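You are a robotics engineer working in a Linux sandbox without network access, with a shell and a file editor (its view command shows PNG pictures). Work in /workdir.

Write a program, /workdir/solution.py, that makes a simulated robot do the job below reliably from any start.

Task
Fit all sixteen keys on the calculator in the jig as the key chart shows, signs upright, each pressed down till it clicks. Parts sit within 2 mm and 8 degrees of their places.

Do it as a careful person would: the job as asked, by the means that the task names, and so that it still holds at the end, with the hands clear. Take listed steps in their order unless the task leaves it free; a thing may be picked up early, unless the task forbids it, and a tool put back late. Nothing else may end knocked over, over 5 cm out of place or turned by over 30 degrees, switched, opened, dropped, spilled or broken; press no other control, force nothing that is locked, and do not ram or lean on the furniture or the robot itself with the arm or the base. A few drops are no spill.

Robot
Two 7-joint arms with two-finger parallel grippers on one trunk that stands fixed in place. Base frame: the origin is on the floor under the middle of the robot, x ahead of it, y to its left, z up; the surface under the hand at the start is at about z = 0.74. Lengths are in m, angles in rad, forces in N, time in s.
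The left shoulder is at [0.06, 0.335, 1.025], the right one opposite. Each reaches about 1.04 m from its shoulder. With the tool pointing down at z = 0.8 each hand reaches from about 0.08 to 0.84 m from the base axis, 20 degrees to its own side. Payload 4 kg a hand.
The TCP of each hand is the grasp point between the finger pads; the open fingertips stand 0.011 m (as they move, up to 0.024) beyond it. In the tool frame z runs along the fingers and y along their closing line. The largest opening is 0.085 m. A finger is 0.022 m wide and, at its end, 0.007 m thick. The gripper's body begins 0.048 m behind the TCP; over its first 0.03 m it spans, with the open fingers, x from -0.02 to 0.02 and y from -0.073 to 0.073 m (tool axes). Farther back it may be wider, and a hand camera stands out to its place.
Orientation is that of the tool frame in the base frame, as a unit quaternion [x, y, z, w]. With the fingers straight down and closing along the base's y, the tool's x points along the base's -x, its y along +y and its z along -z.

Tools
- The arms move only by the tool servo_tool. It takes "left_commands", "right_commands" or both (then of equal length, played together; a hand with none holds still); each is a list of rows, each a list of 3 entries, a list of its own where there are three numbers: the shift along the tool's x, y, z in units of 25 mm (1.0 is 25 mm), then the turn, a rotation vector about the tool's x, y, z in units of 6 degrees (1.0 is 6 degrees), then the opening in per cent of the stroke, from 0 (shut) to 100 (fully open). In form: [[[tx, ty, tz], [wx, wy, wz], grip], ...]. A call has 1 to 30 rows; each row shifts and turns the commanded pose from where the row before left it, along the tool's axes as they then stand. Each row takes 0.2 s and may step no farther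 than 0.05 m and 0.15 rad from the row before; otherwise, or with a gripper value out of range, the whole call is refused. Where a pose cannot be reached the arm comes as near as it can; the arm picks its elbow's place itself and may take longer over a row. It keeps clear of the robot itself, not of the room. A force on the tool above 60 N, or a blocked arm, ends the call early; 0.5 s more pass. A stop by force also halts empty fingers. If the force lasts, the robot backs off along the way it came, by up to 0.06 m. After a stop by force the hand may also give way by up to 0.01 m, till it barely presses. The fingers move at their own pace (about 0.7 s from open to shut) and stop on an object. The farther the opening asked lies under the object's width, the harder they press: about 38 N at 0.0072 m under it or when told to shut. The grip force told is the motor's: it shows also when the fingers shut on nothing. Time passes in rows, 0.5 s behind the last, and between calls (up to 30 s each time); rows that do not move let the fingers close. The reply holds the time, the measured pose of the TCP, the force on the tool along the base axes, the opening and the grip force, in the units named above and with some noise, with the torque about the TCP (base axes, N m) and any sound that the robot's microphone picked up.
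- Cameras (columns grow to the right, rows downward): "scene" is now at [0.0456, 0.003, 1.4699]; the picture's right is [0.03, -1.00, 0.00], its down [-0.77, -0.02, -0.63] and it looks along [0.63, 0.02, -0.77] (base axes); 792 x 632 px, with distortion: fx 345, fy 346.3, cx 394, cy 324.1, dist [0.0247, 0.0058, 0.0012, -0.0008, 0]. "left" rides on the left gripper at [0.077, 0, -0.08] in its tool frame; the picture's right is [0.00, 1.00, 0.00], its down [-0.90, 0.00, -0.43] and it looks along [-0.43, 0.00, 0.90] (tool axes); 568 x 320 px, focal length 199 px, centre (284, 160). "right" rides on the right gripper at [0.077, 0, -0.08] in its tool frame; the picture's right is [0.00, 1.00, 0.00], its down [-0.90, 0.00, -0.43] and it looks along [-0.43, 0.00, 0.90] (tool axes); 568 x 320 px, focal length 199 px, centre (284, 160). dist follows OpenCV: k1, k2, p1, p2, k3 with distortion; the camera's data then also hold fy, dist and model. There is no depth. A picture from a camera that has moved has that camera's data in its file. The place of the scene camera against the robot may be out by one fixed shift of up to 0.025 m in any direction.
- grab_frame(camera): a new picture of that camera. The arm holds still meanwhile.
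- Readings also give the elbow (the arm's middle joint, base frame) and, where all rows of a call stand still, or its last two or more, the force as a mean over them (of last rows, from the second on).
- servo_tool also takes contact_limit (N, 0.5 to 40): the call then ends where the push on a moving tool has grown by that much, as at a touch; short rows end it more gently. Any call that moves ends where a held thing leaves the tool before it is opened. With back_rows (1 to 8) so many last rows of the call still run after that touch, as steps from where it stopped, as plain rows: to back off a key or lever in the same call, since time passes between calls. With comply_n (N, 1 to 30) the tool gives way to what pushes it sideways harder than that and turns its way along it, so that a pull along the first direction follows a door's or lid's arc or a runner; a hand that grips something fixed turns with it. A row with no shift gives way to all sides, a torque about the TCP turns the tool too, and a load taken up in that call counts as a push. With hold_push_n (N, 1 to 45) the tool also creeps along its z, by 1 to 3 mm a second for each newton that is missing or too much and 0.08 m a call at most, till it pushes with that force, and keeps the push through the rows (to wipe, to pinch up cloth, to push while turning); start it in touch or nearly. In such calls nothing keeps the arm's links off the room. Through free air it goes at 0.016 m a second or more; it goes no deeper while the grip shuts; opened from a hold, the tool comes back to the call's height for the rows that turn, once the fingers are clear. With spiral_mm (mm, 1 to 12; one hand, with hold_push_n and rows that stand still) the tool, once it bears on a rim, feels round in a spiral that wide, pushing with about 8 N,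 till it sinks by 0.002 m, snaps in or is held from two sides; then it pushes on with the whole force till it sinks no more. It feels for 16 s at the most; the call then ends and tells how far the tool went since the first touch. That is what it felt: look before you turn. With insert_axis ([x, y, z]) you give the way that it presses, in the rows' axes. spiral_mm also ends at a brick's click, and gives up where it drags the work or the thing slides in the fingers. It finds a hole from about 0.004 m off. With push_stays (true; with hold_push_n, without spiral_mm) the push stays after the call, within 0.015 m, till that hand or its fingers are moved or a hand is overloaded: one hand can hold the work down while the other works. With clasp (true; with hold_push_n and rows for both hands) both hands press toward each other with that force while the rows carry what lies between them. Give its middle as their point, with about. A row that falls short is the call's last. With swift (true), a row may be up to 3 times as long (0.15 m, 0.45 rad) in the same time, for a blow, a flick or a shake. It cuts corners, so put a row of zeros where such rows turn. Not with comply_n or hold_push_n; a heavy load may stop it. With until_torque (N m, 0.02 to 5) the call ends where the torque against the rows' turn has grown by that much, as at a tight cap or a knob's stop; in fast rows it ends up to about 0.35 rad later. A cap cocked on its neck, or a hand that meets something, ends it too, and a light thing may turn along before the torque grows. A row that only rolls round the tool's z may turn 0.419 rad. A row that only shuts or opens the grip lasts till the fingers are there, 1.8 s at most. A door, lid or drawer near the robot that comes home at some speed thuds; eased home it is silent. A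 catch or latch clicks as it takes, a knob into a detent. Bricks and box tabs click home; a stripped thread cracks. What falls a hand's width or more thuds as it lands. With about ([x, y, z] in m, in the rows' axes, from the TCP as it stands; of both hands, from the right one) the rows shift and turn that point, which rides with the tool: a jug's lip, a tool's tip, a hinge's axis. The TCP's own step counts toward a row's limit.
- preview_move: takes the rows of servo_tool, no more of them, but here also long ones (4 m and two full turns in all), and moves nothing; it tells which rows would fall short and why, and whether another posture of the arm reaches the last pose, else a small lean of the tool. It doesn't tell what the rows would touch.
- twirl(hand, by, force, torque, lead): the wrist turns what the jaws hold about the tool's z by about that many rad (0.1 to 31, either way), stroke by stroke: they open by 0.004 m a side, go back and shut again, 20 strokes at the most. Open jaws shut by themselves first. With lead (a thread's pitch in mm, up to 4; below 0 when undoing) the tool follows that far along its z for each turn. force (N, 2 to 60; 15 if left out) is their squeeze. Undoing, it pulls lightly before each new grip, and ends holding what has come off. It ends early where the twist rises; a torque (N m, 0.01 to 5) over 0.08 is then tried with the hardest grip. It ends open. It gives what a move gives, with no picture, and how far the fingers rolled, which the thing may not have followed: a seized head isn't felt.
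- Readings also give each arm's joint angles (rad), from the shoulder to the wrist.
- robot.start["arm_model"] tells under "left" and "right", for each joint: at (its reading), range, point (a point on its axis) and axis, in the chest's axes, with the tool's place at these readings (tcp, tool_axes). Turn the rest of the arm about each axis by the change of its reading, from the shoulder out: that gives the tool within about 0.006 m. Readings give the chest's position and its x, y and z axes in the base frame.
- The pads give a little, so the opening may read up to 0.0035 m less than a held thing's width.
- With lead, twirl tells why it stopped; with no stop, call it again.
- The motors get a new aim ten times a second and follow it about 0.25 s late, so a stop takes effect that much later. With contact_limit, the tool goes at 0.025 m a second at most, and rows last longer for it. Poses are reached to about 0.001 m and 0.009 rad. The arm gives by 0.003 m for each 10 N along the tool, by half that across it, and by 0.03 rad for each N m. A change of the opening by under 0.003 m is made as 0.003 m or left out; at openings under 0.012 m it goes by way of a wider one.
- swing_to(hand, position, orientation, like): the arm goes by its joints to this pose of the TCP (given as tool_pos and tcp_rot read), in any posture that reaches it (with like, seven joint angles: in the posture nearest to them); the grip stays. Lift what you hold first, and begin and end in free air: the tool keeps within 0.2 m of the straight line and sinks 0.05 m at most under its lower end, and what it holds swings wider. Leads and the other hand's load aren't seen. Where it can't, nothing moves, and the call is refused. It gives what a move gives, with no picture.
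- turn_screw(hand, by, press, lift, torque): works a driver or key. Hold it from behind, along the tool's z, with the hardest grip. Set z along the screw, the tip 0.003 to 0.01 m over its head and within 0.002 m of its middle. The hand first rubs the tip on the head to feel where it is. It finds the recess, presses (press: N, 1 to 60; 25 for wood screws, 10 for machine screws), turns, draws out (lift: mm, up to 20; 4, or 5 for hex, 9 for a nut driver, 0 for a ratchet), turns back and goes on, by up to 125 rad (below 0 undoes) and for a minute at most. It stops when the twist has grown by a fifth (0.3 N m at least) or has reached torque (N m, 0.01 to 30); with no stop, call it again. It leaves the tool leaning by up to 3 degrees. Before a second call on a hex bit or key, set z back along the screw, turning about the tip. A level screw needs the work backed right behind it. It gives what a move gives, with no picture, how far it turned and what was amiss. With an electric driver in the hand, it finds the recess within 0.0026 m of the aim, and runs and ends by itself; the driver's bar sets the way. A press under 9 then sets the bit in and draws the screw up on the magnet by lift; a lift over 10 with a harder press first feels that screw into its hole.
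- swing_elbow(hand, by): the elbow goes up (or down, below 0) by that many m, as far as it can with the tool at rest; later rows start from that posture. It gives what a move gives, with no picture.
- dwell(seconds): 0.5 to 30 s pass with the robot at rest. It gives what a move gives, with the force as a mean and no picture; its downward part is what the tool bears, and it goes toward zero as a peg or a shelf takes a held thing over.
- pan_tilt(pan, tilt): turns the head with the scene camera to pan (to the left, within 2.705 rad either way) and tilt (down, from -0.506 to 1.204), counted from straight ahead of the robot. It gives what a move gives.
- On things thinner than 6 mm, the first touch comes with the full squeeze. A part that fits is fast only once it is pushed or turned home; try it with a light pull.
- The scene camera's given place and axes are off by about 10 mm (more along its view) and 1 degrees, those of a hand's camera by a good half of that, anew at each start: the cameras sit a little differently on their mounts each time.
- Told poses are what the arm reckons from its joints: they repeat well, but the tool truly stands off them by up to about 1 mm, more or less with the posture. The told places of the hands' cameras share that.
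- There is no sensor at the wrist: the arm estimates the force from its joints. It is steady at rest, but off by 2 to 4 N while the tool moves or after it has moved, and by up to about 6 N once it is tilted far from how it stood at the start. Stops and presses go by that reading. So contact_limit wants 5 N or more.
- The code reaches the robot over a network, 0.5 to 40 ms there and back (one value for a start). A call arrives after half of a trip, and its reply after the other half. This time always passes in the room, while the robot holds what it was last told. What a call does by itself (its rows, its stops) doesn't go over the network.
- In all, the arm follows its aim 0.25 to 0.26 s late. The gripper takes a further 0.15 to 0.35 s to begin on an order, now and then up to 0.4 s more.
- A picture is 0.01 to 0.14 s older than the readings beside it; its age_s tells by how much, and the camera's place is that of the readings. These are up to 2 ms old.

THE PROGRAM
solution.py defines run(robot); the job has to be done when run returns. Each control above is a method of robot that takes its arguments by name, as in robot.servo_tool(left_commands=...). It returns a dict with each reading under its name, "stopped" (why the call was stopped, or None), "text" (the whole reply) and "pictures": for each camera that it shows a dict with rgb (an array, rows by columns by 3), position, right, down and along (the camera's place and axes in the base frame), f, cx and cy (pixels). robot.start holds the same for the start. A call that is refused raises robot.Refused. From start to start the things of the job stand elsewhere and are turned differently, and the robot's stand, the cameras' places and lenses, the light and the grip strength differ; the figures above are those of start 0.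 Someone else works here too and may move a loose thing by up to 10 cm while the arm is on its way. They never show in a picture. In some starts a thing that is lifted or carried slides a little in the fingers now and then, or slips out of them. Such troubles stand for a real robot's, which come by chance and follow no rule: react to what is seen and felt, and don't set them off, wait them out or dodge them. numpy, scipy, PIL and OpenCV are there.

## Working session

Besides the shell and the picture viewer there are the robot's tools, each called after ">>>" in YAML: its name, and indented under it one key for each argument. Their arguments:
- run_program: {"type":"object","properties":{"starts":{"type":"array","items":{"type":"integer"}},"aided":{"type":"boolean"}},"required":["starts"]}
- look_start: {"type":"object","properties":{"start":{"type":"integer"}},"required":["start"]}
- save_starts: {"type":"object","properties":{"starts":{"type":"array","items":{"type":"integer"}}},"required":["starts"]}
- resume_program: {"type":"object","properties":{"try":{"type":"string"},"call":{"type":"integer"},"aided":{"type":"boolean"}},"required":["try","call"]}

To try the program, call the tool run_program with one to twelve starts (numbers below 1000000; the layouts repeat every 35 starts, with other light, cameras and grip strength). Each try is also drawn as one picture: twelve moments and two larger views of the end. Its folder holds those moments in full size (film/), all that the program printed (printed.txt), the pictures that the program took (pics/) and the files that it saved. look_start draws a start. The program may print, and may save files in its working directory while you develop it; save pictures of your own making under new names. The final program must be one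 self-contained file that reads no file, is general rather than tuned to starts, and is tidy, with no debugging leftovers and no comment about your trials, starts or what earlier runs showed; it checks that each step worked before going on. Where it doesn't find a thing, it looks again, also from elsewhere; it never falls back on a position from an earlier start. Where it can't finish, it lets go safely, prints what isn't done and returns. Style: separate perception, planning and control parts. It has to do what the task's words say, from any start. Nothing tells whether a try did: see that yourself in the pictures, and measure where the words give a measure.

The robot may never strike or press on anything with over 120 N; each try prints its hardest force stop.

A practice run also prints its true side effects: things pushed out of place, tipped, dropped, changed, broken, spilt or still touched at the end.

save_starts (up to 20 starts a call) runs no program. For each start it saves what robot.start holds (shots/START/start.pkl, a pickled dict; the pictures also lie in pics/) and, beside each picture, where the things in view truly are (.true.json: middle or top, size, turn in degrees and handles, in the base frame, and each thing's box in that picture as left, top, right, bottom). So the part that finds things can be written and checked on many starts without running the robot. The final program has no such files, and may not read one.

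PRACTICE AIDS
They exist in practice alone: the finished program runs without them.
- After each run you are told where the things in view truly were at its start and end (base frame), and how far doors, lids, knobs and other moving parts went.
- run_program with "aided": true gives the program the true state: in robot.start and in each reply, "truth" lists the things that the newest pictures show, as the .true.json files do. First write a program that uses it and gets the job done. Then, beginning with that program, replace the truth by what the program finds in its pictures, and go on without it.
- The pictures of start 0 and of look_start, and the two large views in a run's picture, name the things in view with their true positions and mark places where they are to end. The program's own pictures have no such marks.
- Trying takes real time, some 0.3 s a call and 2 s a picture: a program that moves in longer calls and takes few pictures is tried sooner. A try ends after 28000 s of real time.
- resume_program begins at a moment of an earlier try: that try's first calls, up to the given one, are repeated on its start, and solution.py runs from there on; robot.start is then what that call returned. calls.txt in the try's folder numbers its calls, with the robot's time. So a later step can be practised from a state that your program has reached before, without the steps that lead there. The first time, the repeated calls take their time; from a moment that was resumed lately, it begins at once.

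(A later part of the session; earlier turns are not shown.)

```bash
cd /workdir && wc -l parts/*.py && cat dev/build.sh dev/ed.py dev/lib.py
```

```text
    18 parts/00_head.py
    25 parts/05_dev.py
   161 parts/10_geometry.py
    46 parts/15_things.py
   242 parts/20_view.py
   128 parts/22_calc.py
   136 parts/24_scene.py
   129 parts/26_chart.py
   241 parts/28_keys.py
    68 parts/40_reach.py
   121 parts/44_room.py
   170 parts/46_grasp.py
   137 parts/60_arm.py
    76 parts/70_robot.py
   186 parts/72_study.py
   202 parts/74_carry.py
   121 parts/90_job.py
  2207 total
#!/bin/bash
# build.sh            -> development build with #DEV lines
# build.sh final      -> clean build
# build.sh file.py    -> parts (without the job) + that file
cd /workdir
if [ "$1" = final ]; then cat parts/*.py | grep -v '#DEV' > solution.py
elif [ -n "$1" ]; then cat $(ls parts/*.py | grep -v '/9') $1 > solution.py
else cat parts/*.py > solution.py; fi
python3 -m py_compile solution.py
def sub(f,a,b):
    f='/workdir/parts/'+f
    s=open(f).read(); assert s.count(a)==1,(f,s.count(a),a); open(f,'w').write(s.replace(a,b,1))
import sys,glob,pickle,json,os
sys.path.insert(0,'/workdir')
src=''.join(open(f).read() for f in sorted(glob.glob('/workdir/parts/*.py')))
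exec(compile(src,'parts','exec'))
from PIL import Image
def load_run(d,only=None):
    V=pickle.load(open(d+'/views.pkl','rb'))
    pics=[p for p in sorted(glob.glob(d+'/pics/*.png'),key=lambda p:int(os.path.basename(p).split('_')[0])) if not os.path.basename(p).startswith('000') and 'scene' not in p]
    cams={h:Camera(h) for h in HANDS}
    out=[]
    for n,(v,p) in enumerate(zip(V,pics)):
        if only is not None and n not in only: continue
        j=json.load(open(p[:-4]+'.json'))
        pic=dict(rgb=np.array(Image.open(p).convert('RGB')),f=v['f'],cx=284,cy=160)
        w=View(cams[v['hand']],pic,Pose(v['rot'],v['pos']),v['gap']); w.tag=v['tag']; w.number=n; w.file=p; w.rec=v
        cams[v['hand']].mount=Pose(*v['mount'])
        out.append(w)
    return cams,out
def calibrated(d,tags=('cal','survey','lookout')):
    cams,V=load_run(d); F={}
    for h in HANDS:
        cams[h].mount=CAMERA_MOUNT
        F[h]=calibrate(cams[h],[v for v in V if v.tag in tags and v.camera.hand==h],0.74)
    for v in V:
        if v.camera.hand=='right': v.tool=v.tool.shifted(F['left'].pos-F['right'].pos); v.cache={}
    return F['left'],V
def wire(im,v,pose,ext,sc,col=(0,255,255),off=(0,0)):
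    P=corners(ext); p=(v.project(pose(P))+0.5-off)*sc-0.5
    for i in range(8):
        for b in (1,2,4):
            if not i&b: cv2.line(im,tuple(np.round(p[i]*8).astype(int)),tuple(np.round(p[i|b]*8).astype(int)),col,1,cv2.LINE_AA,3)
def bgr(x): return np.ascontiguousarray(np.clip(x,0,255).astype(np.uint8)[...,::-1])
def tile(ims,cols):
    h=max(i.shape[0] for i in ims); w=max(i.shape[1] for i in ims)
    ims=[cv2.copyMakeBorder(i,0,h-i.shape[0],0,w-i.shape[1],0) for i in ims]
    while len(ims)%cols: ims.append(ims[0]*0)
    return np.vstack([np.hstack(ims[r:r+cols]) for r in range(0,len(ims),cols)])
def truth(s):
    T={}
    for f in glob.glob(f'/workdir/shots/{s%35}/pics/*.true.json'):
        for t in json.load(open(f))['things']: T[t['name'].split()[0]]=t
    return T
def kept(d):
    out=[]
    with open(d+'/kept.pkl','rb') as f:
        while True:
            try: out.append(pickle.load(f))
            except EOFError: break
    return out
def restore(d,only=None):
    """scene (frame, chart), signs, views of a run of the job"""
    cams,V=load_run(d,only); K=kept(d)
    rot,pos,shift=[k[3] for k in K if k[0]=='frame'][0]
    scene=Scene(Pose(rot,pos))
    for v in V:
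        if v.camera.hand=='left' and not v.rec['shift'].any(): v.tool=v.tool.shifted(shift); v.cache={}
    signs=None
    for k in K:
        if k[0]=='chart':
            scene.charts=[Solid(Pose(k[3][0],k[3][1]),k[3][2])]
            signs=Signs.__new__(Signs); signs.pictures=k[3][3]
    return scene,signs,V
def show_map(scene,name):
    im=cv2.applyColorMap(np.clip(scene.clutter/0.3*255,0,255).astype(np.uint8),cv2.COLORMAP_JET)
    im[scene.clutter==0]=(40,60,20)
    im[scene.footprint(scene.fixtures,0)]=(200,200,200)
    im[scene.footprint([s for k in scene.loose for s in key_solids(k.pose)],0)]=(255,255,255)
    cv2.imwrite(name,cv2.resize(np.ascontiguousarray(im[::-1,::-1]),None,fx=1.6,fy=1.6,interpolation=cv2.INTER_NEAREST))

def crop(v,point,half=40,sc=4,label=''):
    p=np.round(v.project(np.asarray(point))).astype(int)
    im=cv2.copyMakeBorder(bgr(v.rgb),300,300,300,300,0)
    p=np.clip(p,-250,[800,570])
    c=cv2.resize(im[300+p[1]-half:300+p[1]+half,300+p[0]-half:300+p[0]+half],None,fx=sc,fy=sc,interpolation=cv2.INTER_CUBIC)
    cv2.putText(c,'%d %s %s'%(v.number,v.tag,label),(3,14),0,0.45,(0,255,255),1)
    return c,p-half
```

```bash
cd /workdir && cat parts/00_head.py parts/05_dev.py parts/10_geometry.py parts/15_things.py parts/20_view.py
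```

```text
"""Fit the sixteen keys on the calculator in the jig, as the key chart shows.

The program has four parts: geometry (frames and the sizes of things),
perception (what the hand cameras show), planning (reach, clearance, grasps)
and control (moves of the arms and the steps of the job).
Lengths are in m and angles in rad unless a name says otherwise.
"""
import copy
import functools
import itertools
from dataclasses import dataclass, field

import cv2
import numpy as np
from numpy.lib.stride_tricks import sliding_window_view
from scipy.optimize import least_squares
from scipy.spatial.transform import Rotation

import pickle, time  #DEV
np.set_printoptions(precision=2, suppress=True, linewidth=200)  #DEV
VIEWS, TAG, NOW, LOG, BEGUN = [], [''], [0.0], [], time.time()  #DEV
class TimeUp(Exception): pass  #DEV
def log(*a):  #DEV
    if not LOG: LOG.append(open('log.txt', 'w'))  #DEV
    print('%6.1f' % NOW[0], *[round(float(x), 2) if isinstance(x, (float, np.floating)) else x for x in a], file=LOG[0], flush=True)  #DEV
def record(view, arm):  #DEV
    view.number = len(VIEWS)  #DEV
    VIEWS.append(dict(tag=TAG[0], hand=arm.hand, rot=view.tool.rot, pos=view.tool.pos, gap=view.gap, f=view.focal, t=arm.reading['t'], mount=(arm.camera.mount.rot, arm.camera.mount.pos), shift=arm.shift.copy()))  #DEV
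    pickle.dump(VIEWS, open('views.pkl', 'wb'))  #DEV
try:  #DEV
    import ctypes  #DEV
        for fn in ('scipy_openblas_set_num_threads64_', 'scipy_openblas_set_num_threads'):  #DEV
            if hasattr(ctypes.CDLL(lib), fn): getattr(ctypes.CDLL(lib), fn)(1)  #DEV
    cv2.setNumThreads(1)  #DEV
except Exception: pass  #DEV
def clock():  #DEV
    return 'real %.0f cpu %.0f' % (time.time() - BEGUN, time.process_time())  #DEV
def keep(name, thing):  #DEV
    with open('kept.pkl', 'ab') as out: pickle.dump((name, NOW[0], len(VIEWS), thing), out)  #DEV
def pp(pose):  #DEV
    return '(%.1f %.1f %.1f y%.0f t%.0f)' % (*(pose.pos * 1000), np.degrees(pose.yaw), np.degrees(pose.tilt))  #DEV
NAMES = 'seven eight nine divide four five six times one two three minus clear zero equals plus'.split()  #DEV

# =============================================================================
# Geometry
# =============================================================================

MM = 0.001
UP = np.array([0.0, 0.0, 1.0])
HANDS = ("left", "right")


def turn(axis, angle):
    """Rotation matrix about a unit axis."""
    return Rotation.from_rotvec(np.asarray(axis, float) * angle).as_matrix()


def unit(vector):
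    return vector / max(np.linalg.norm(vector), 1e-12)


def wrap(angle):
    return (angle + np.pi) % (2 * np.pi) - np.pi


class Pose:
    """A rigid frame: axes (columns of rot) and origin (pos)."""

    def __init__(self, rot=None, pos=(0, 0, 0)):
        self.rot = np.eye(3) if rot is None else np.asarray(rot, float)
        self.pos = np.asarray(pos, float)

    @classmethod
    def flat(cls, x, y, z, yaw):
        return cls(turn(UP, yaw), (x, y, z))

    @classmethod
    def nudge(cls, six):
        """The small motion made of a shift and a rotation vector."""
        return cls(Rotation.from_rotvec(six[3:6]).as_matrix(), six[:3])

    def __matmul__(self, other):
        return Pose(self.rot @ other.rot, self.rot @ other.pos + self.pos)

    def __call__(self, points):
        return np.asarray(points, float) @ self.rot.T + self.pos

    def inverse(self):
        return Pose(self.rot.T, -self.rot.T @ self.pos)

    def shifted(self, shift):
        return Pose(self.rot, self.pos + shift)

    def raised(self, height):
        return self.shifted(UP * height)

    @property
    def yaw(self):
        return np.arctan2(self.rot[1, 0], self.rot[0, 0])

    @property
    def tilt(self):
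        return np.arccos(np.clip(self.rot[2, 2], -1, 1))

    def angle_to(self, other):
        return np.arccos(np.clip((np.trace(self.rot.T @ other.rot) - 1) / 2, -1, 1))


def box(x0, x1, y0, y1, z0, z1):
    """An upright box, given in mm, as its low and high corner in m."""
    return np.array([[x0, y0, z0], [x1, y1, z1]], float) * MM


def corners(extent):
    return np.array(list(itertools.product(*extent.T)))


def surface(extent, spacing):
    """Points on the faces of a box, its edges and corners among them."""
    ticks = [np.linspace(low, high, int(np.ceil((high - low) / spacing)) + 1) for low, high in extent.T]
    points = np.stack(np.meshgrid(*ticks, indexing="ij"), axis=-1).reshape(-1, 3)
    return points[(np.isclose(points, extent[0]) | np.isclose(points, extent[1])).any(axis=1)]


def ray_span(extent, origins, directions):
    """After how many times their directions lines from origins enter a box, and leave it."""
    rates = 1 / np.where(abs(directions) < 1e-12, 1e-12, directions)
    enter, leave = -np.inf, np.inf
    for axis in range(3):
        low, high = ((end - origins[..., axis]) * rates[..., axis] for end in extent[:, axis])
        enter, leave = np.maximum(enter, np.minimum(low, high)), np.minimum(leave, np.maximum(low, high))
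    return enter, leave


def ray_hits(extent, origins, directions):
    """Whether the segments from origins along directions pass through a box."""
    enter, leave = ray_span(extent, origins, directions)
    return (enter < leave) & (leave > 0) & (enter < 1)


def grown(extent, margin):
    return extent + np.array([[-margin], [margin]])


class Solid:
    """A box in a frame of its own."""

    def __init__(self, pose, extent):
        self.pose, self.extent, self.local = pose, extent, pose.inverse()
        self.corners = pose(corners(extent))

    def distance(self, points):
        """From the box's surface, below 0 inside it."""
        local = self.local(points)
        over = np.maximum(self.extent[0] - local, local - self.extent[1])
        return np.linalg.norm(np.maximum(over, 0), axis=-1) + np.minimum(over.max(axis=-1), 0)

    def crosses(self, starts, ends, margin=0.0):
        starts = self.local(starts)
        return ray_hits(grown(self.extent, margin), starts, self.local(ends) - starts)

    def top(self, points):
        """The height at which a plumb line through each point meets the box, else 0."""
        enter, leave = ray_span(self.extent, self.local(points * (1, 1, 0) + 2 * UP), -self.pose.rot[2])
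        return np.where(enter < leave, 2 - enter, 0.0)


FINGERS_DOWN = np.diag([-1.0, 1.0, -1.0])


def tool_rot(yaw, lean=(0.0, 0.0, 0.0)):
    """Fingers down, turned by yaw, then leant by a level rotation vector."""
    return Rotation.from_rotvec(lean).as_matrix() @ turn(UP, yaw) @ FINGERS_DOWN


def yaw_and_lean(rot):
    """The inverse of tool_rot."""
    axis = np.cross(UP, -rot[:, 2])
    lean = unit(axis) * np.arctan2(np.linalg.norm(axis), -rot[2, 2])
    level = Rotation.from_rotvec(-lean).as_matrix() @ rot @ FINGERS_DOWN
    return np.arctan2(level[1, 0], level[0, 0]), lean


# The hand, in the tool frame.
STROKE = 0.085
CAMERA_MOUNT = Pose(turn((0, 1, 0), -np.radians(25.47)) @ turn(UP, np.pi / 2), (0.077, 0, -0.08))


def fingertip(gap):
    """How far the fingertips stand beyond the TCP at this opening."""
    return np.sqrt(0.057 ** 2 - (gap / 2 - 0.006) ** 2) - 0.0327

FINGERTIPS = np.array([(x * MM, y * MM, fingertip(0)) for x in (-11, 11) for y in (-7, 7)])  # of the shut hand


def finger_boxes(gap, side):
    """A finger's pad, its back, its joint and its links at this opening."""
    half, tip = gap / 2 / MM, fingertip(gap) / MM
    parts = [(11, 0, 7.2, -38, 0), (11, 7, 12.5, -45, -11), (19, -2, 16, -50, -36), (19, -2, 34, -75, -43)]
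    return [box(-x, x, *sorted((side * (half + y0), side * (half + y1))), tip + z0, tip + z1)
            for x, y0, y1, z0, z1 in parts]



# A key, in its own frame: origin at the middle of the sign's face, x to the
# sign's right, y to the sign's top, z out of the face.
CAP = box(-11, 11, -8.5, 8.5, -10, 0)
STEM = box(-4, 4, -2.5, 2.5, -20, -10)
KEY_MIDDLE = np.array([0, 0, -7 * MM])
KEY_CORNERS = np.vstack([corners(CAP), corners(STEM)])
KEY_HEIGHT, STEM_LENGTH = 20 * MM, 10 * MM
STEM_TIP = -UP * KEY_HEIGHT

# The calculator in its jig: origin on the bench under the middle of the
# sockets, x to the right along the rows, y towards the display.
BENCH_HEIGHT_GUESS = 0.74
DECK_HEIGHT = 26 * MM
DECK_SIZE = np.array([122.6, 98.4]) * MM
SOCKET_RIM = np.array([9.8, 6.4]) * MM
CELLS = list(itertools.product(range(4), range(4)))
JIG_PLATE = box(-87.5, 87.5, -66, 114, 0, 6)
CASE = box(-61.5, 61.5, -50, 98, 0, 26)
DISPLAY_POSE = Pose(turn((1, 0, 0), np.radians(15.8)), (0, 48.5 * MM, DECK_HEIGHT))
DISPLAY = box(-61.5, 61.5, 0, 51, -14, 0)
JIG_BLOCKS = [box(*sorted((side * x0, side * 75)), y0, y1, 0, 18) for side in (1, -1)
              for x0, y0, y1 in ((35, -63.5, -51), (62.5, -63.5, -23), (35, 99, 111.5), (62.5, 71, 111.5))]
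TRAY = box(-50, 50, -90, 90, 0, 14.5)

# The key chart: origin at the middle of its sixteen cells, x to the right, y up the card.
CHART_PITCH = np.array([54.3, 52.5]) * MM
CHART_CARD = box(-292, 132, -135, 200, -12, 0)
CHART_SLOPE = np.radians(59)
CHART_SCALE = 2.78


def socket(cell):
    """The mouth of the socket in this row (0 at the display) and column (0 at the left)."""
    row, column = cell
    return np.array([(column - 1.5) * 27 * MM, (1.5 - row) * 22 * MM, DECK_HEIGHT])


def seat(cell):
    """The pose of a key that is pressed home there."""
    return Pose(pos=socket(cell) + UP * (KEY_HEIGHT - STEM_LENGTH))


def key_solids(pose):
    return [Solid(pose, CAP), Solid(pose, STEM)]


# =============================================================================
# Perception: pictures
# =============================================================================

EDGE_STEP = 1.6  # the change of tone across a plain edge


def sample(image, pixels):
    """Interpolated values of an image at (..., 2) pixel positions."""
    flat = np.asarray(pixels, np.float32).reshape(-1, 2)
    padded = np.zeros((-(-len(flat) // 512) * 512, 2), np.float32)
    padded[:len(flat)] = flat
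    values = cv2.remap(image, padded.reshape(-1, 512, 2), None, cv2.INTER_LINEAR, borderMode=cv2.BORDER_REPLICATE)
    channels = image.shape[2:]
    return values.reshape((-1,) + channels)[:len(flat)].reshape(pixels.shape[:-1] + channels).astype(np.float32)


class Camera:
    """A hand's camera; its mount is corrected once it has seen the calculator."""

    def __init__(self, hand):
        self.hand = hand
        self.mount = CAMERA_MOUNT


class View:
    """One picture, with the pose of the tool that took it."""

    def __init__(self, camera, picture, tool, gap):
        self.camera, self.tool, self.gap = camera, tool, gap
        self.rgb = np.ascontiguousarray(picture["rgb"], np.uint8)
        self.tone = np.sqrt(self.rgb + np.float32(10))
        self.focal = picture["f"]
        self.centre = np.array([picture["cx"], picture["cy"]]) - 0.5
        self.cache = {}

    def shifted(self, shift):
        view = copy.copy(self)
        view.tool, view.cache = self.tool.shifted(shift), {}
        return view

    @property
    def grey(self):
        return self.rgb.mean(axis=2, dtype=np.float32)

    @property
    def eye(self):
        return self.cached("eye", lambda: self.tool @ self.camera.mount)

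    def project(self, points, eye=None):
        local = (eye or self.eye).inverse()(points)
        return local[..., :2] / np.maximum(local[..., 2:], 1e-3) * self.focal + self.centre

    def rays(self, pixels):
        flat = (np.asarray(pixels, float) - self.centre) / self.focal
        return np.concatenate([flat, np.ones_like(flat[..., :1])], axis=-1) @ self.eye.rot.T

    def on_plane(self, pixels, frame):
        """Where the rays through these pixels meet the plane z = 0 of a frame, in that frame."""
        rays, origin = self.rays(pixels) @ frame.rot, frame.inverse()(self.eye.pos)
        return origin - rays * origin[2] / np.minimum(rays[..., 2:], -1e-3)

    def on_level(self, pixels, height):
        return self.on_plane(pixels, Pose(pos=UP * height)) + UP * height

    def pixel_size(self, point):
        return self.eye.inverse()(point)[..., 2] / self.focal

    def outline(self, points, mask, value=1):
        """Draw the convex hull of points in space into a mask."""
        if self.eye.inverse()(points)[:, 2].min() > 0.004:
            hull = cv2.convexHull(np.round(self.project(points) * 8).astype(np.int32))
            cv2.fillConvexPoly(mask, hull, value, shift=3)

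    def cached(self, name, make):
        mount, value = self.cache.get(name, (None, None))
        if mount is not self.camera.mount:
            value = make()
            self.cache[name] = (self.camera.mount, value)
        return value

    @property
    def clear(self):
        """1 where the picture shows the room, 0 on the hand's own fingers and at its rim."""
        def make():
            mask = np.zeros(self.rgb.shape[:2], np.uint8)
            for side in (1, -1):
                parts = [corners(extent) for extent in finger_boxes(self.gap, side)]
                parts[-1] = np.vstack([parts[-1], corners(box(-20, 20, 0, 75 * side, -70, -48))])
                for part in parts:
                    self.outline(self.tool(part), mask)
            mask[[0, -1], :] = mask[:, [0, -1]] = 1
            return 1 - cv2.dilate(mask, np.ones((3, 3), np.uint8))
        return self.cached("clear", make)

    def shows(self, points):
        return (sample(self.clear, self.project(points)) > 0.9) & (self.pixel_size(points) > 0)

    @property
    def bench(self):
        """From 0 to 1: how much each pixel has the colour of the blue-green mat on the bench."""
        def make():
            red, green, blue = np.moveaxis(cv2.GaussianBlur(np.float32(self.rgb), (0, 0), 0.5), 2, 0) + 4
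            red, blue = red / green, blue / green
            likely = (red < 0.62) & (blue > 0.5) & (blue < 1.15) & (self.clear > 0)
            if likely.sum() < 500:
                return np.zeros_like(green)
            usual_red, usual_green, usual_blue = (np.median(channel[likely]) for channel in (red, green, blue))
            return (np.clip((usual_red + 0.36 - red) / 0.18, 0, 1) * np.clip((2.1 - green / usual_green) / 0.4, 0, 1)
                    * np.clip((0.30 - abs(blue - usual_blue)) / 0.15, 0, 1) * self.clear).astype(np.float32)
        return self.cached("bench", make)

    def rectify(self, frame, size, step, image=None):  #DEV
        return sample(self.rgb if image is None else image, self.project(frame(plane_grid(size, step))))  #DEV

def in_sight(view, points, solids):
    """Which points neither the hand nor one of these boxes hides."""
    seen = view.shows(points)
    for solid in solids:
        seen &= ~solid.crosses(points, view.eye.pos, -1.0 * MM)
    return seen


def plane_grid(size, step):
    """Points on the plane z = 0 about its origin, laid out as a picture with y upward."""
    columns, rows = (np.arange(round(length / step)) - (round(length / step) - 1) / 2 for length in size)
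    x, y = np.meshgrid(columns * step, -rows * step)
    return np.stack([x, y, np.zeros_like(x)], axis=-1)


@dataclass
class Edges:
    """Points on the edges of a thing, each with the edge's direction and a direction across it."""
    points: np.ndarray
    along: np.ndarray
    outward: np.ndarray

    @classmethod
    def rectangle(cls, middle, size, spacing, margin=0.6 * MM):
        """The rim of a level rectangle."""
        parts = []
        for axis, sign in itertools.product((0, 1), (1, -1)):
            along, outward = np.eye(3)[1 - axis], np.eye(3)[axis] * sign
            half = size[1 - axis] / 2 - margin
            steps = np.linspace(-half, half, max(2, round(2 * half / spacing) + 1))[:, None]
            parts.append(cls(middle + outward * size[axis] / 2 + steps * along,
                             np.tile(along, (len(steps), 1)), np.tile(outward, (len(steps), 1))))
        return cls.join(parts)

    @classmethod
    def of_box(cls, extent, spacing):
        """The twelve edges of a box."""
        parts = []
        for axis, ends in itertools.product(range(3), itertools.product((0, 1), repeat=2)):
            others = [k for k in range(3) if k != axis]
            count = max(1, round((extent[1, axis] - extent[0, axis]) / spacing))
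            points, along, outward = np.zeros((3, count, 3))
            points[:, axis] = np.interp((np.arange(count) + 0.5) / count, (0, 1), extent[:, axis])
            points[:, others], along[:, axis], outward[:, others] = extent[ends, others], 1, 2 * np.array(ends) - 1
            parts.append(cls(points, along, outward))
        return cls.join(parts)

    @classmethod
    def join(cls, parts):
        return cls(*(np.vstack([getattr(part, name) for part in parts]) for name in ("points", "along", "outward")))

    def __getitem__(self, chosen):
        return Edges(self.points[chosen], self.along[chosen], self.outward[chosen])

    def in_view(self, view, pose):
        """Pixel positions and outward unit normals."""
        pixels = view.project(pose(self.points))
        along = view.project(pose(self.points + self.along * MM)) - pixels
        outward = view.project(pose(self.points + self.outward * MM)) - pixels
        normals = along[:, ::-1] * (1, -1) / (np.linalg.norm(along, axis=1, keepdims=True) + 1e-9)
        return pixels, normals * np.where((normals * outward).sum(axis=1) < 0, -1, 1)[:, None]


def find_edges(image, pixels, normals, reach, polarity=0):
    """Seek the steepest step within reach along each normal: its pixel position and its slope.

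    With polarity 1 the image has to get brighter along the normal, with -1 darker.
    """
    offsets = np.arange(-reach - 0.75, reach + 0.76, 0.5)
    across = normals[:, ::-1] * (1, -1)
    line = pixels[:, None] + offsets[None, :, None] * normals[:, None]
    profile = sum(sample(image, line + side * across[:, None]) for side in (-0.7, 0, 0.7)) / 3
    slope = profile[:, 2:] - profile[:, :-2]
    slope = np.linalg.norm(slope, axis=2) if slope.ndim == 3 else polarity * slope if polarity else abs(slope)
    offsets = offsets[1:-1]
    near = np.exp(-0.5 * (offsets / (1.2 * reach)) ** 2)
    peaks = (slope[:, 1:-1] >= slope[:, :-2]) & (slope[:, 1:-1] >= slope[:, 2:])
    best = np.argmax(slope[:, 1:-1] * near[1:-1] * peaks, axis=1) + 1
    rows = np.arange(len(pixels))
    before, top, after = (slope[rows, best + k] for k in (-1, 0, 1))
    shift = offsets[best] + 0.5 * np.clip(0.5 * (after - before) / np.maximum(2 * top - before - after, 1e-6), -1, 1)
    return pixels + shift[:, None] * normals, np.maximum(top, 0) * peaks[rows, best - 1]



def align(pose, measure, spread, reaches, pivot=None):
    """Move a pose till its edges lie on those measured in pictures.

    measure(pose, reach) lists (view, points on the thing, pixels, normals).
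    The motion is sought in the frame pivot, and spread says how far each of
    its three shifts and three turns is likely to go.
    """
    pivot = pivot or Pose(pos=pose.pos)
    inside, spread, motion = pivot.inverse() @ pose, np.asarray(spread, float), np.zeros(6)

    def moved(motion):
        return pivot @ Pose.nudge(motion) @ inside
    for reach in reaches:
        measured = [entry for entry in measure(moved(motion), reach) if len(entry[1])]
        if not measured:
            break

        def misses(motion):
            place = moved(motion)
            return np.concatenate([((view.project(place(points)) - pixels) * normals).sum(axis=1)
                                   for view, points, pixels, normals in measured])
        errors = misses(motion)
        slopes = np.column_stack([(misses(motion + 1e-6 * axis) - errors) / 1e-6 for axis in np.eye(6)]) * spread
        step = np.zeros(6)
        for _ in range(4):
            weights = 1 / (1 + ((errors + slopes @ step) / (0.3 * reach)) ** 2)
            weighted = slopes.T * weights
            step = -np.linalg.solve(weighted @ slopes + np.eye(6), weighted @ errors + motion / spread)
        motion = motion + step * spread
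    return moved(motion)


def colour_edges(view, edges, pose, reach):
    """An entry for align: those of these edges at which the picture shows a step in colour."""
    if len(edges.points) == 0:
        return view, edges.points, None, None
    pixels, normals = edges.in_view(view, pose)
    found, slope = find_edges(view.tone, pixels, normals, reach)
    sharp = slope > 0.25 * EDGE_STEP
    return view, edges.points[sharp], found[sharp], normals[sharp]
```

```bash
cd /workdir && cat parts/40_reach.py parts/44_room.py parts/46_grasp.py
```

```text
# =============================================================================
# Planning: what the arms reach
# =============================================================================

SHOULDERS = {"left": np.array([0.06, 0.335, 1.025]), "right": np.array([0.06, -0.335, 1.025])}
SIDE = {"left": 1.0, "right": -1.0}
UPPER_ARM, FOREARM, WRIST_TO_TCP = 0.4208, 0.3143, 0.3095
FULL_REACH = 0.722


@dataclass
class Posture:
    """The elbow-up posture for a tool pose. Roll runs from stop (0) to stop (2 pi)."""
    stretch: float
    swing: float
    bend: float
    roll: float
    joints: list

    @property
    def feasible(self):
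        return (0.27 < self.stretch < FULL_REACH and 0.22 < self.bend < 1.9
                and abs(self.swing) < 1.9 and 0.15 < self.roll < 2 * np.pi - 0.15)

    @property
    def awkwardness(self):
        return (((self.stretch - 0.52) / 0.15) ** 2 + ((self.bend - 1.0) / 0.6) ** 2 + self.swing ** 2
                + ((self.roll - np.pi) / 2.8) ** 4)


def posture(hand, pose):
    along = pose.rot[:, 2]
    span = pose.pos - WRIST_TO_TCP * along - SHOULDERS[hand]
    stretch = np.linalg.norm(span)
    out, left = span / stretch, unit(np.cross(UP, span))
    reach = min(stretch, UPPER_ARM + FOREARM - 1e-4)
    rise = np.arccos(np.clip((UPPER_ARM ** 2 + reach ** 2 - FOREARM ** 2) / (2 * UPPER_ARM * reach), -1, 1))
    upper = np.cos(rise) * out + np.sin(rise) * np.cross(out, left)
    fore = unit(reach * out - UPPER_ARM * upper)
    hinge = unit(np.cross(fore, along))
    swing = np.arctan2(np.cross(left, hinge) @ fore, left @ hinge)
    bend = np.arccos(np.clip(fore @ along, -1, 1))
    roll = np.arctan2(np.cross(pose.rot[:, 1], hinge) @ along, hinge @ pose.rot[:, 1]) % (2 * np.pi)
    side = SIDE[hand]
    joints = [-side * np.arctan2(span[1], span[0]), np.arccos(upper[2]), 0.0,
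              np.arccos(np.clip(upper @ fore, -1, 1)), side * swing, bend, side * (np.pi - roll)]
    return Posture(stretch, swing, bend, roll, [float(q) for q in joints])


def glide(start, end, laps=0, step=0.045):
    """Poses from start (left out) to end; yaw goes the short way plus whole laps."""
    (yaw0, lean0), (yaw1, lean1) = yaw_and_lean(start.rot), yaw_and_lean(end.rot)
    sweep = wrap(yaw1 - yaw0) + 2 * np.pi * laps
    count = max(1, np.linalg.norm(end.pos - start.pos) / step,
                (abs(sweep) + np.linalg.norm(lean1 - lean0)) / 0.14)
    shares = np.linspace(0, 1, int(np.ceil(count)) + 1)[1:]
    return [Pose(tool_rot(yaw0 + s * sweep, lean0 + s * (lean1 - lean0)),
                 start.pos + s * (end.pos - start.pos)) for s in shares]


def glide_within_stops(hand, start, roll, end):
    """The glide whose way round keeps the wrist between its stops."""
    def overrun(path):
        rolls = np.unwrap([roll] + [posture(hand, pose).roll for pose in [start] + path])
        return abs(rolls[-1] - np.pi)
    return min((glide(start, end, laps) for laps in (0, 1, -1)), key=overrun)


# =============================================================================
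# Planning: room for the hand
# =============================================================================

HAND_BOXES = [box(-40, 40, -45, 45, -150, -78), box(-48, 48, -48, 48, -360, -150),
              box(62, 96, -17, 17, -112, -72), box(0, 78, -48, 48, -188, -138)]


@functools.lru_cache(maxsize=None)
def hand_shape(gap_mm):
    """Points on the hand in the tool frame, and the room that each needs beyond what a fingertip needs."""
    pads, backs, joints, links = zip(*(finger_boxes(gap_mm * MM, side) for side in (1, -1)))
    half = 55 + 0.22 * gap_mm
    palm = box(-20, 20, -half, half, -78, -36)
    parts = [(pads, 3.2 * MM, 0.0), (backs, 6 * MM, 0.0), (joints + links, 11 * MM, 2 * MM),
             ([palm] + HAND_BOXES, 17 * MM, 6 * MM)]
    clouds = [(surface(extent, spacing), extra) for extents, spacing, extra in parts for extent in extents]
    return np.vstack([cloud for cloud, _ in clouds]), np.concatenate([[extra] * len(cloud) for cloud, extra in clouds])


def room(scene, tools, gap, without=None, load=None):
    """The least clearance, 20 mm at most, of the hand at these poses, with a key held at the pose load."""
    points, extra = hand_shape(round(gap / MM))
    if load is not None:
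        key = load(np.vstack([surface(CAP, 5 * MM), surface(STEM, 5 * MM)]))
        points, extra = np.vstack([points, key]), np.append(extra, np.zeros(len(key)))
    points, extra = np.vstack([tool(points) for tool in tools]), np.tile(extra, len(tools))
    least = min(0.02, (points[:, 2] - scene.clutter_top(points) - extra).min())
    for solid in scene.solids(tools[0].pos, 2.0, without):
        low, high = solid.corners.min(axis=0) - 0.026, solid.corners.max(axis=0) + 0.026
        near = np.flatnonzero(points[:, 2] < high[2])
        near = near[((points[near] > low) & (points[near] < high)).all(axis=1)]
        if len(near):
            least = min(least, (solid.distance(points[near]) - extra[near]).min())
    return least


def outward(hand, point):
    """The level direction from the shoulder to a point."""
    return unit((point - SHOULDERS[hand]) * (1, 1, 0))


def bearing(hand, point):
    """The yaw of the tool at which its camera points to the shoulder."""
    return np.arctan2(*outward(hand, point)[1::-1])


def hub(scene):
    """A point over the open bench in front of the jig, where a hand can turn."""
    return scene.frame((0, -0.13, 0.17))


def routes(scene, hand, start, roll, goal):
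    """Ways from one pose to another, as lists of poses: up, across and down, the lowest first."""
    def at(pose, height):
        return pose.raised(max(0.0, height - pose.pos[2]))

    def over_hub(pose):
        yaw = yaw_and_lean(pose.rot)[0] + bearing(hand, hub(scene)) - bearing(hand, pose.pos)
        return Pose(tool_rot(yaw), hub(scene))
    heights = scene.bench + np.array([0.05, 0.065, 0.08, 0.1, 0.13, 0.17, 0.22])
    heights = np.unique(np.maximum(heights, min(start.pos[2], goal.pos[2])))
    for detour in ([], [over_hub(start), over_hub(goal)]):
        for height in heights:
            yield thread(hand, [start, at(start, height), *detour, at(goal, height), goal], roll)


def thread(hand, poses, roll, step=0.045):
    """A path through these poses (the first left out) that keeps the wrist between its stops."""
    path = []
    for last, pose in zip(poses, poses[1:]):
        if last.angle_to(pose) > 1e-4 or np.linalg.norm(pose.pos - last.pos) > 1e-5:
            leg = glide_within_stops(hand, last, roll, pose) if last.angle_to(pose) > 0.03 else glide(last, pose, 0, step)
            roll = np.unwrap([roll] + [posture(hand, between).roll for between in [last] + leg])[-1]
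            path += leg
    return path or [poses[-1]]


def passable(scene, start, path, gap, load=None):
    """Whether the hand stays clear on a path; straight up from its start and down to its end it may pass close."""
    poses = [pose for last, end in zip([start] + path, path) for pose in glide(last, end, 0, 0.012)]
    across = [pose for pose in poses
              if min(np.linalg.norm((pose.pos - end.pos)[:2]) + 0.05 * pose.angle_to(end) for end in (start, path[-1])) > 2 * MM]
    if not across:
        return True
    ends = min(room(scene, [pose], gap, load=load) for pose in (across[0], across[-1]))
    return ends > 3 * MM and room(scene, across, gap, load=load) > min(7 * MM, ends - MM)


def viewpoint(hand, target, yaw, distance, lean=None, drop=0.0):
    """The tool pose at which the camera sees the target, leant as far as the reach asks; or None."""
    sideways = np.cross(outward(hand, target), UP)
    for rotation in [lean] if lean is not None else [sideways * angle for angle in np.radians(np.arange(0, 46, 5))]:
        rot = tool_rot(yaw, rotation)
        eye = Pose(rot) @ CAMERA_MOUNT
        pose = Pose(rot, target - eye.rot @ unit(np.array([0, drop, 1.0])) * distance - eye.pos)
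        if posture(hand, pose).feasible:
            return pose
    return None


def viewpoints(scene, hand, roll, spot, views):
    """Where to look at a spot from nearby; first the sides that nothing hides and these pictures do not show."""
    fixtures = [solid for solid in scene.fixtures if solid.distance(spot) < 0.1]
    around = spot + plane_grid((0.024, 0.024), 0.008).reshape(-1, 3)
    known = [unit(view.eye.pos - spot) for view in views]
    options = []
    for yaw in bearing(hand, spot) + np.radians(np.arange(25, 340, 22)):
        for distance in (0.15, 0.18, 0.22):
            pose = viewpoint(hand, spot, yaw, distance, drop=0.1)
            if pose is not None and room(scene, [pose], STROKE) > 0.012:
                eye = (pose @ CAMERA_MOUNT).pos
                hidden = np.any([solid.crosses(around, eye, -MM) for solid in fixtures] or [[False]], axis=0).mean()
                novelty = min([0.65] + [np.linalg.norm(unit(eye - spot) - other) for other in known])
                slant = max(0.0, 0.8 - unit(eye - spot)[2])
                effort = 0.02 * abs(posture(hand, pose).roll - roll) + 2 * distance
                options.append((hidden + slant + effort - novelty, pose))
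                break
    return [pose for _, pose in sorted(options, key=lambda option: option[0])]


# =============================================================================
# Planning: how to take a key and where to bring it
# =============================================================================

SEATING_DEPTH = 5.5 * MM  # how far the fingertips reach down the cap's sides, to stay above fitted keys
FINGER_HALF_WIDTH = 11 * MM
SLACK = 4.5 * MM  # between a pad and the key before the grip


@dataclass
class Plan:
    """One carry of a key. hold is the tool's pose in the key's frame, and goal the key's pose at the end."""
    hand: str
    hold: Pose
    width: float
    goal: Pose
    seats: bool
    slack: float = SLACK

    @property
    def opening(self):
        return self.width + 2 * self.slack


def closing_lines():
    """The four ways to set the pads on a cap's sides: the tool's y in the key's frame, and the cap's width."""
    return [(sign * np.eye(3)[axis], np.ptp(CAP[:, axis])) for axis in (0, 1) for sign in (1, -1)]


def hold_along(line, along, tip, width):
    """The tool's pose in the key's frame, for fingers that point along and end at the point tip."""
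    return Pose(np.column_stack([np.cross(line, along), line, along]), tip - along * fingertip(width))


def seating_hold(line, width, lean, aside):
    """A hold on the top of the cap; the fingers may lean about their closing line and stand aside."""
    along = turn(line, lean) @ -UP
    shift = along * (1, 1, 0) * 0.012 + np.cross(line, UP) * aside
    return hold_along(line, along, shift - UP * (SEATING_DEPTH - FINGER_HALF_WIDTH * abs(np.sin(lean))), width)


def at_ease(hand, tool):
    """Whether the arm reaches this pose and the one 40 mm above it."""
    return posture(hand, tool).feasible and posture(hand, tool.raised(0.04)).feasible


def pointing(hand, target, roll):
    """The pose that has the shut fingertips at a point, leant no more than the reach asks."""
    sideways = np.cross(outward(hand, target), UP)
    turns = [tool_rot(bearing(hand, target) + roll * SIDE[hand], sideways * lean) for lean in np.arange(0, 0.5, 0.05)]
    poses = [Pose(rot, target - rot[:, 2] * fingertip(0)) for rot in turns]
    return next((pose for pose in poses if at_ease(hand, pose)), poses[-1])


def fit_fingers(scene, key, plan):
    """Narrow the opening till the hand has room at the key; the room, below 0 where it has none."""
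    tool = key.pose @ plan.hold
    for plan.slack in (SLACK, 3 * MM, 2 * MM):
        clearance = room(scene, [tool, tool.raised(0.012)], plan.opening, without=key)
        if clearance > 1.5 * MM:
            break
    return clearance - 0.8 * MM


def cramped(plan, clearance):
    """A cost for little room around the fingers."""
    return 2 * (SLACK - plan.slack) / MM + max(0.0, 4 - clearance / MM)


def cheapest(options, complete):
    """The best plan: options are (least cost, ...), and complete makes (further cost, plan) of one, or None."""
    best, best_cost = None, np.inf
    for cost, *option in sorted(options, key=lambda option: option[0]):
        if cost >= best_cost:
            break
        further, plan = complete(*option) or (np.inf, None)
        if cost + further < best_cost:
            best, best_cost = plan, cost + further
    return best


def plan_seating(scene, key, busy_hand, dislike):
    """The best carry that takes an upright key straight to its socket, or None."""
    goal = scene.frame @ seat(key.cell)

    def complete(hand, line, width, lean, aside):
        plan = Plan(hand, seating_hold(line, width, lean, aside), width, goal, seats=True)
        if at_ease(hand, key.pose @ plan.hold) and at_ease(hand, goal.raised(0.01) @ plan.hold):
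            clearance = fit_fingers(scene, key, plan)
            if clearance > 0 and room(scene, [goal.raised(0.012) @ plan.hold], plan.opening, key) > 0:
                return cramped(plan, clearance) + strain(plan, key) + dislike(plan), plan
        return None
    return cheapest([(abs(degrees) / 2 + abs(aside) / 2 + 2.5 * (hand != busy_hand),
                      hand, line, width, np.radians(degrees), aside * MM)
                     for hand in HANDS for line, width in closing_lines()
                     for degrees in range(-16, 17, 4) for aside in (0, 4, -4)], complete)


def strain(plan, key):
    """A cost for a wrist that comes near its stops."""
    rolls = [posture(plan.hand, pose @ plan.hold).roll for pose in (key.pose, plan.goal)]
    return sum(6 * max(0.0, abs(roll - np.pi) - 2.6) + 0.1 * abs(roll - np.pi) for roll in rolls)


def free_spots(scene, key):
    """Points on the open bench where a key can be set down, the handiest first."""
    spots = scene.frame(plane_grid((0.44, 0.2), 0.02).reshape(-1, 3) + (0, -0.2, 0))
    ring = 0.07 * np.array([turn(UP, angle)[:, 0] for angle in np.arange(12) * np.pi / 6])
    spots = spots[(scene.clutter_top(spots[:, None] + ring) <= scene.bench).all(axis=1)]
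    gaps = np.min([solid.distance(spots + UP * 0.01) for solid in scene.solids(key.middle, 2.0, key)], axis=0)
    costs = 4 * np.maximum(0.09 - gaps, 0) + np.linalg.norm(spots - (0.47, 0, scene.bench), axis=1)
    chosen = []
    for spot in spots[gaps > 0.035][np.argsort(costs[gaps > 0.035])]:
        if len(chosen) < 3 and all(np.linalg.norm(spot - other) > 0.07 for other in chosen):
            chosen.append(spot)
    return chosen


def relay_options(key, busy_hand):
    """Ways to take a key and set it down, each with a cost for leaning hands and for the tilt that remains.

    The key turns about the closing line, as the hand's lean changes between taking it and setting it down.
    A lean above 0 brings the camera under the hand, where it has little room.
    """
    for hand, (line, width) in itertools.product(HANDS, closing_lines()):
        level, side = key.pose.rot @ line, np.cross(line, UP)
        if abs(level[2]) > 0.6:
            continue
        plumb = key.pose.rot.T @ unit(level * level[2] - UP)
        for lean, top in itertools.product(np.radians(np.arange(-60, 41, 10)), (UP, side, -side, -UP)):
            along = turn(line, -lean) @ plumb
            end_lean = np.arctan2(np.cross(along, -top) @ line, -along @ top)
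            if np.radians(-66) < end_lean < np.radians(41):
                cost = (np.degrees(np.arccos(top[2])) / 3 + 2.5 * (hand != busy_hand) + 10 * abs(level[2])
                        + sum((12 if angle > 0 else 5) * angle ** 2 for angle in (lean, end_lean)))
                for depth, aside in itertools.product((6, 3, 0.5), (0, 4, -4, 8, -8)):
                    reach = min(depth * MM, 0.7 * np.ptp(CAP, axis=0) / 2 @ abs(along))
                    tip = CAP.mean(axis=0) + along * reach + np.cross(line, along) * aside * MM
                    yield cost + (6 - depth) + abs(aside) / 2, hand, hold_along(line, along, tip, width), width, top


def plan_relay(scene, key, busy_hand, dislike):
    """The best carry that sets a key down on the open bench, upright or else nearer to it; or None."""
    spots = free_spots(scene, key)

    def complete(hand, hold, width, top):
        plan = Plan(hand, hold, width, None, seats=False)
        if at_ease(hand, key.pose @ hold):
            clearance = fit_fingers(scene, key, plan)
            plan.goal = resting_place(scene, key, plan, top, spots) if clearance > 0 else None
            if plan.goal is not None:
                return cramped(plan, clearance) + strain(plan, key) + dislike(plan), plan
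        return None
    return cheapest(relay_options(key, busy_hand), complete)


def resting_place(scene, key, plan, top, spots):
    """A pose on one of the spots in which the key's direction top points up and the hand has room; or None."""
    line = plan.hold.rot[:, 1]
    lying = np.array([np.cross(line, top), line, top])
    height = -(KEY_CORNERS @ top).min()
    for spot in spots:
        poses = [Pose(turn(UP, yaw) @ lying, spot + UP * height) for yaw in np.radians(np.arange(0, 360, 15))]
        poses = [pose for pose in poses if at_ease(plan.hand, pose @ plan.hold)]
        for pose in sorted(poses, key=lambda pose: posture(plan.hand, pose @ plan.hold).awkwardness)[:5]:
            if room(scene, [pose @ plan.hold], plan.width + 2 * SLACK, without=key) > 2 * MM:
                return pose
    return None
```

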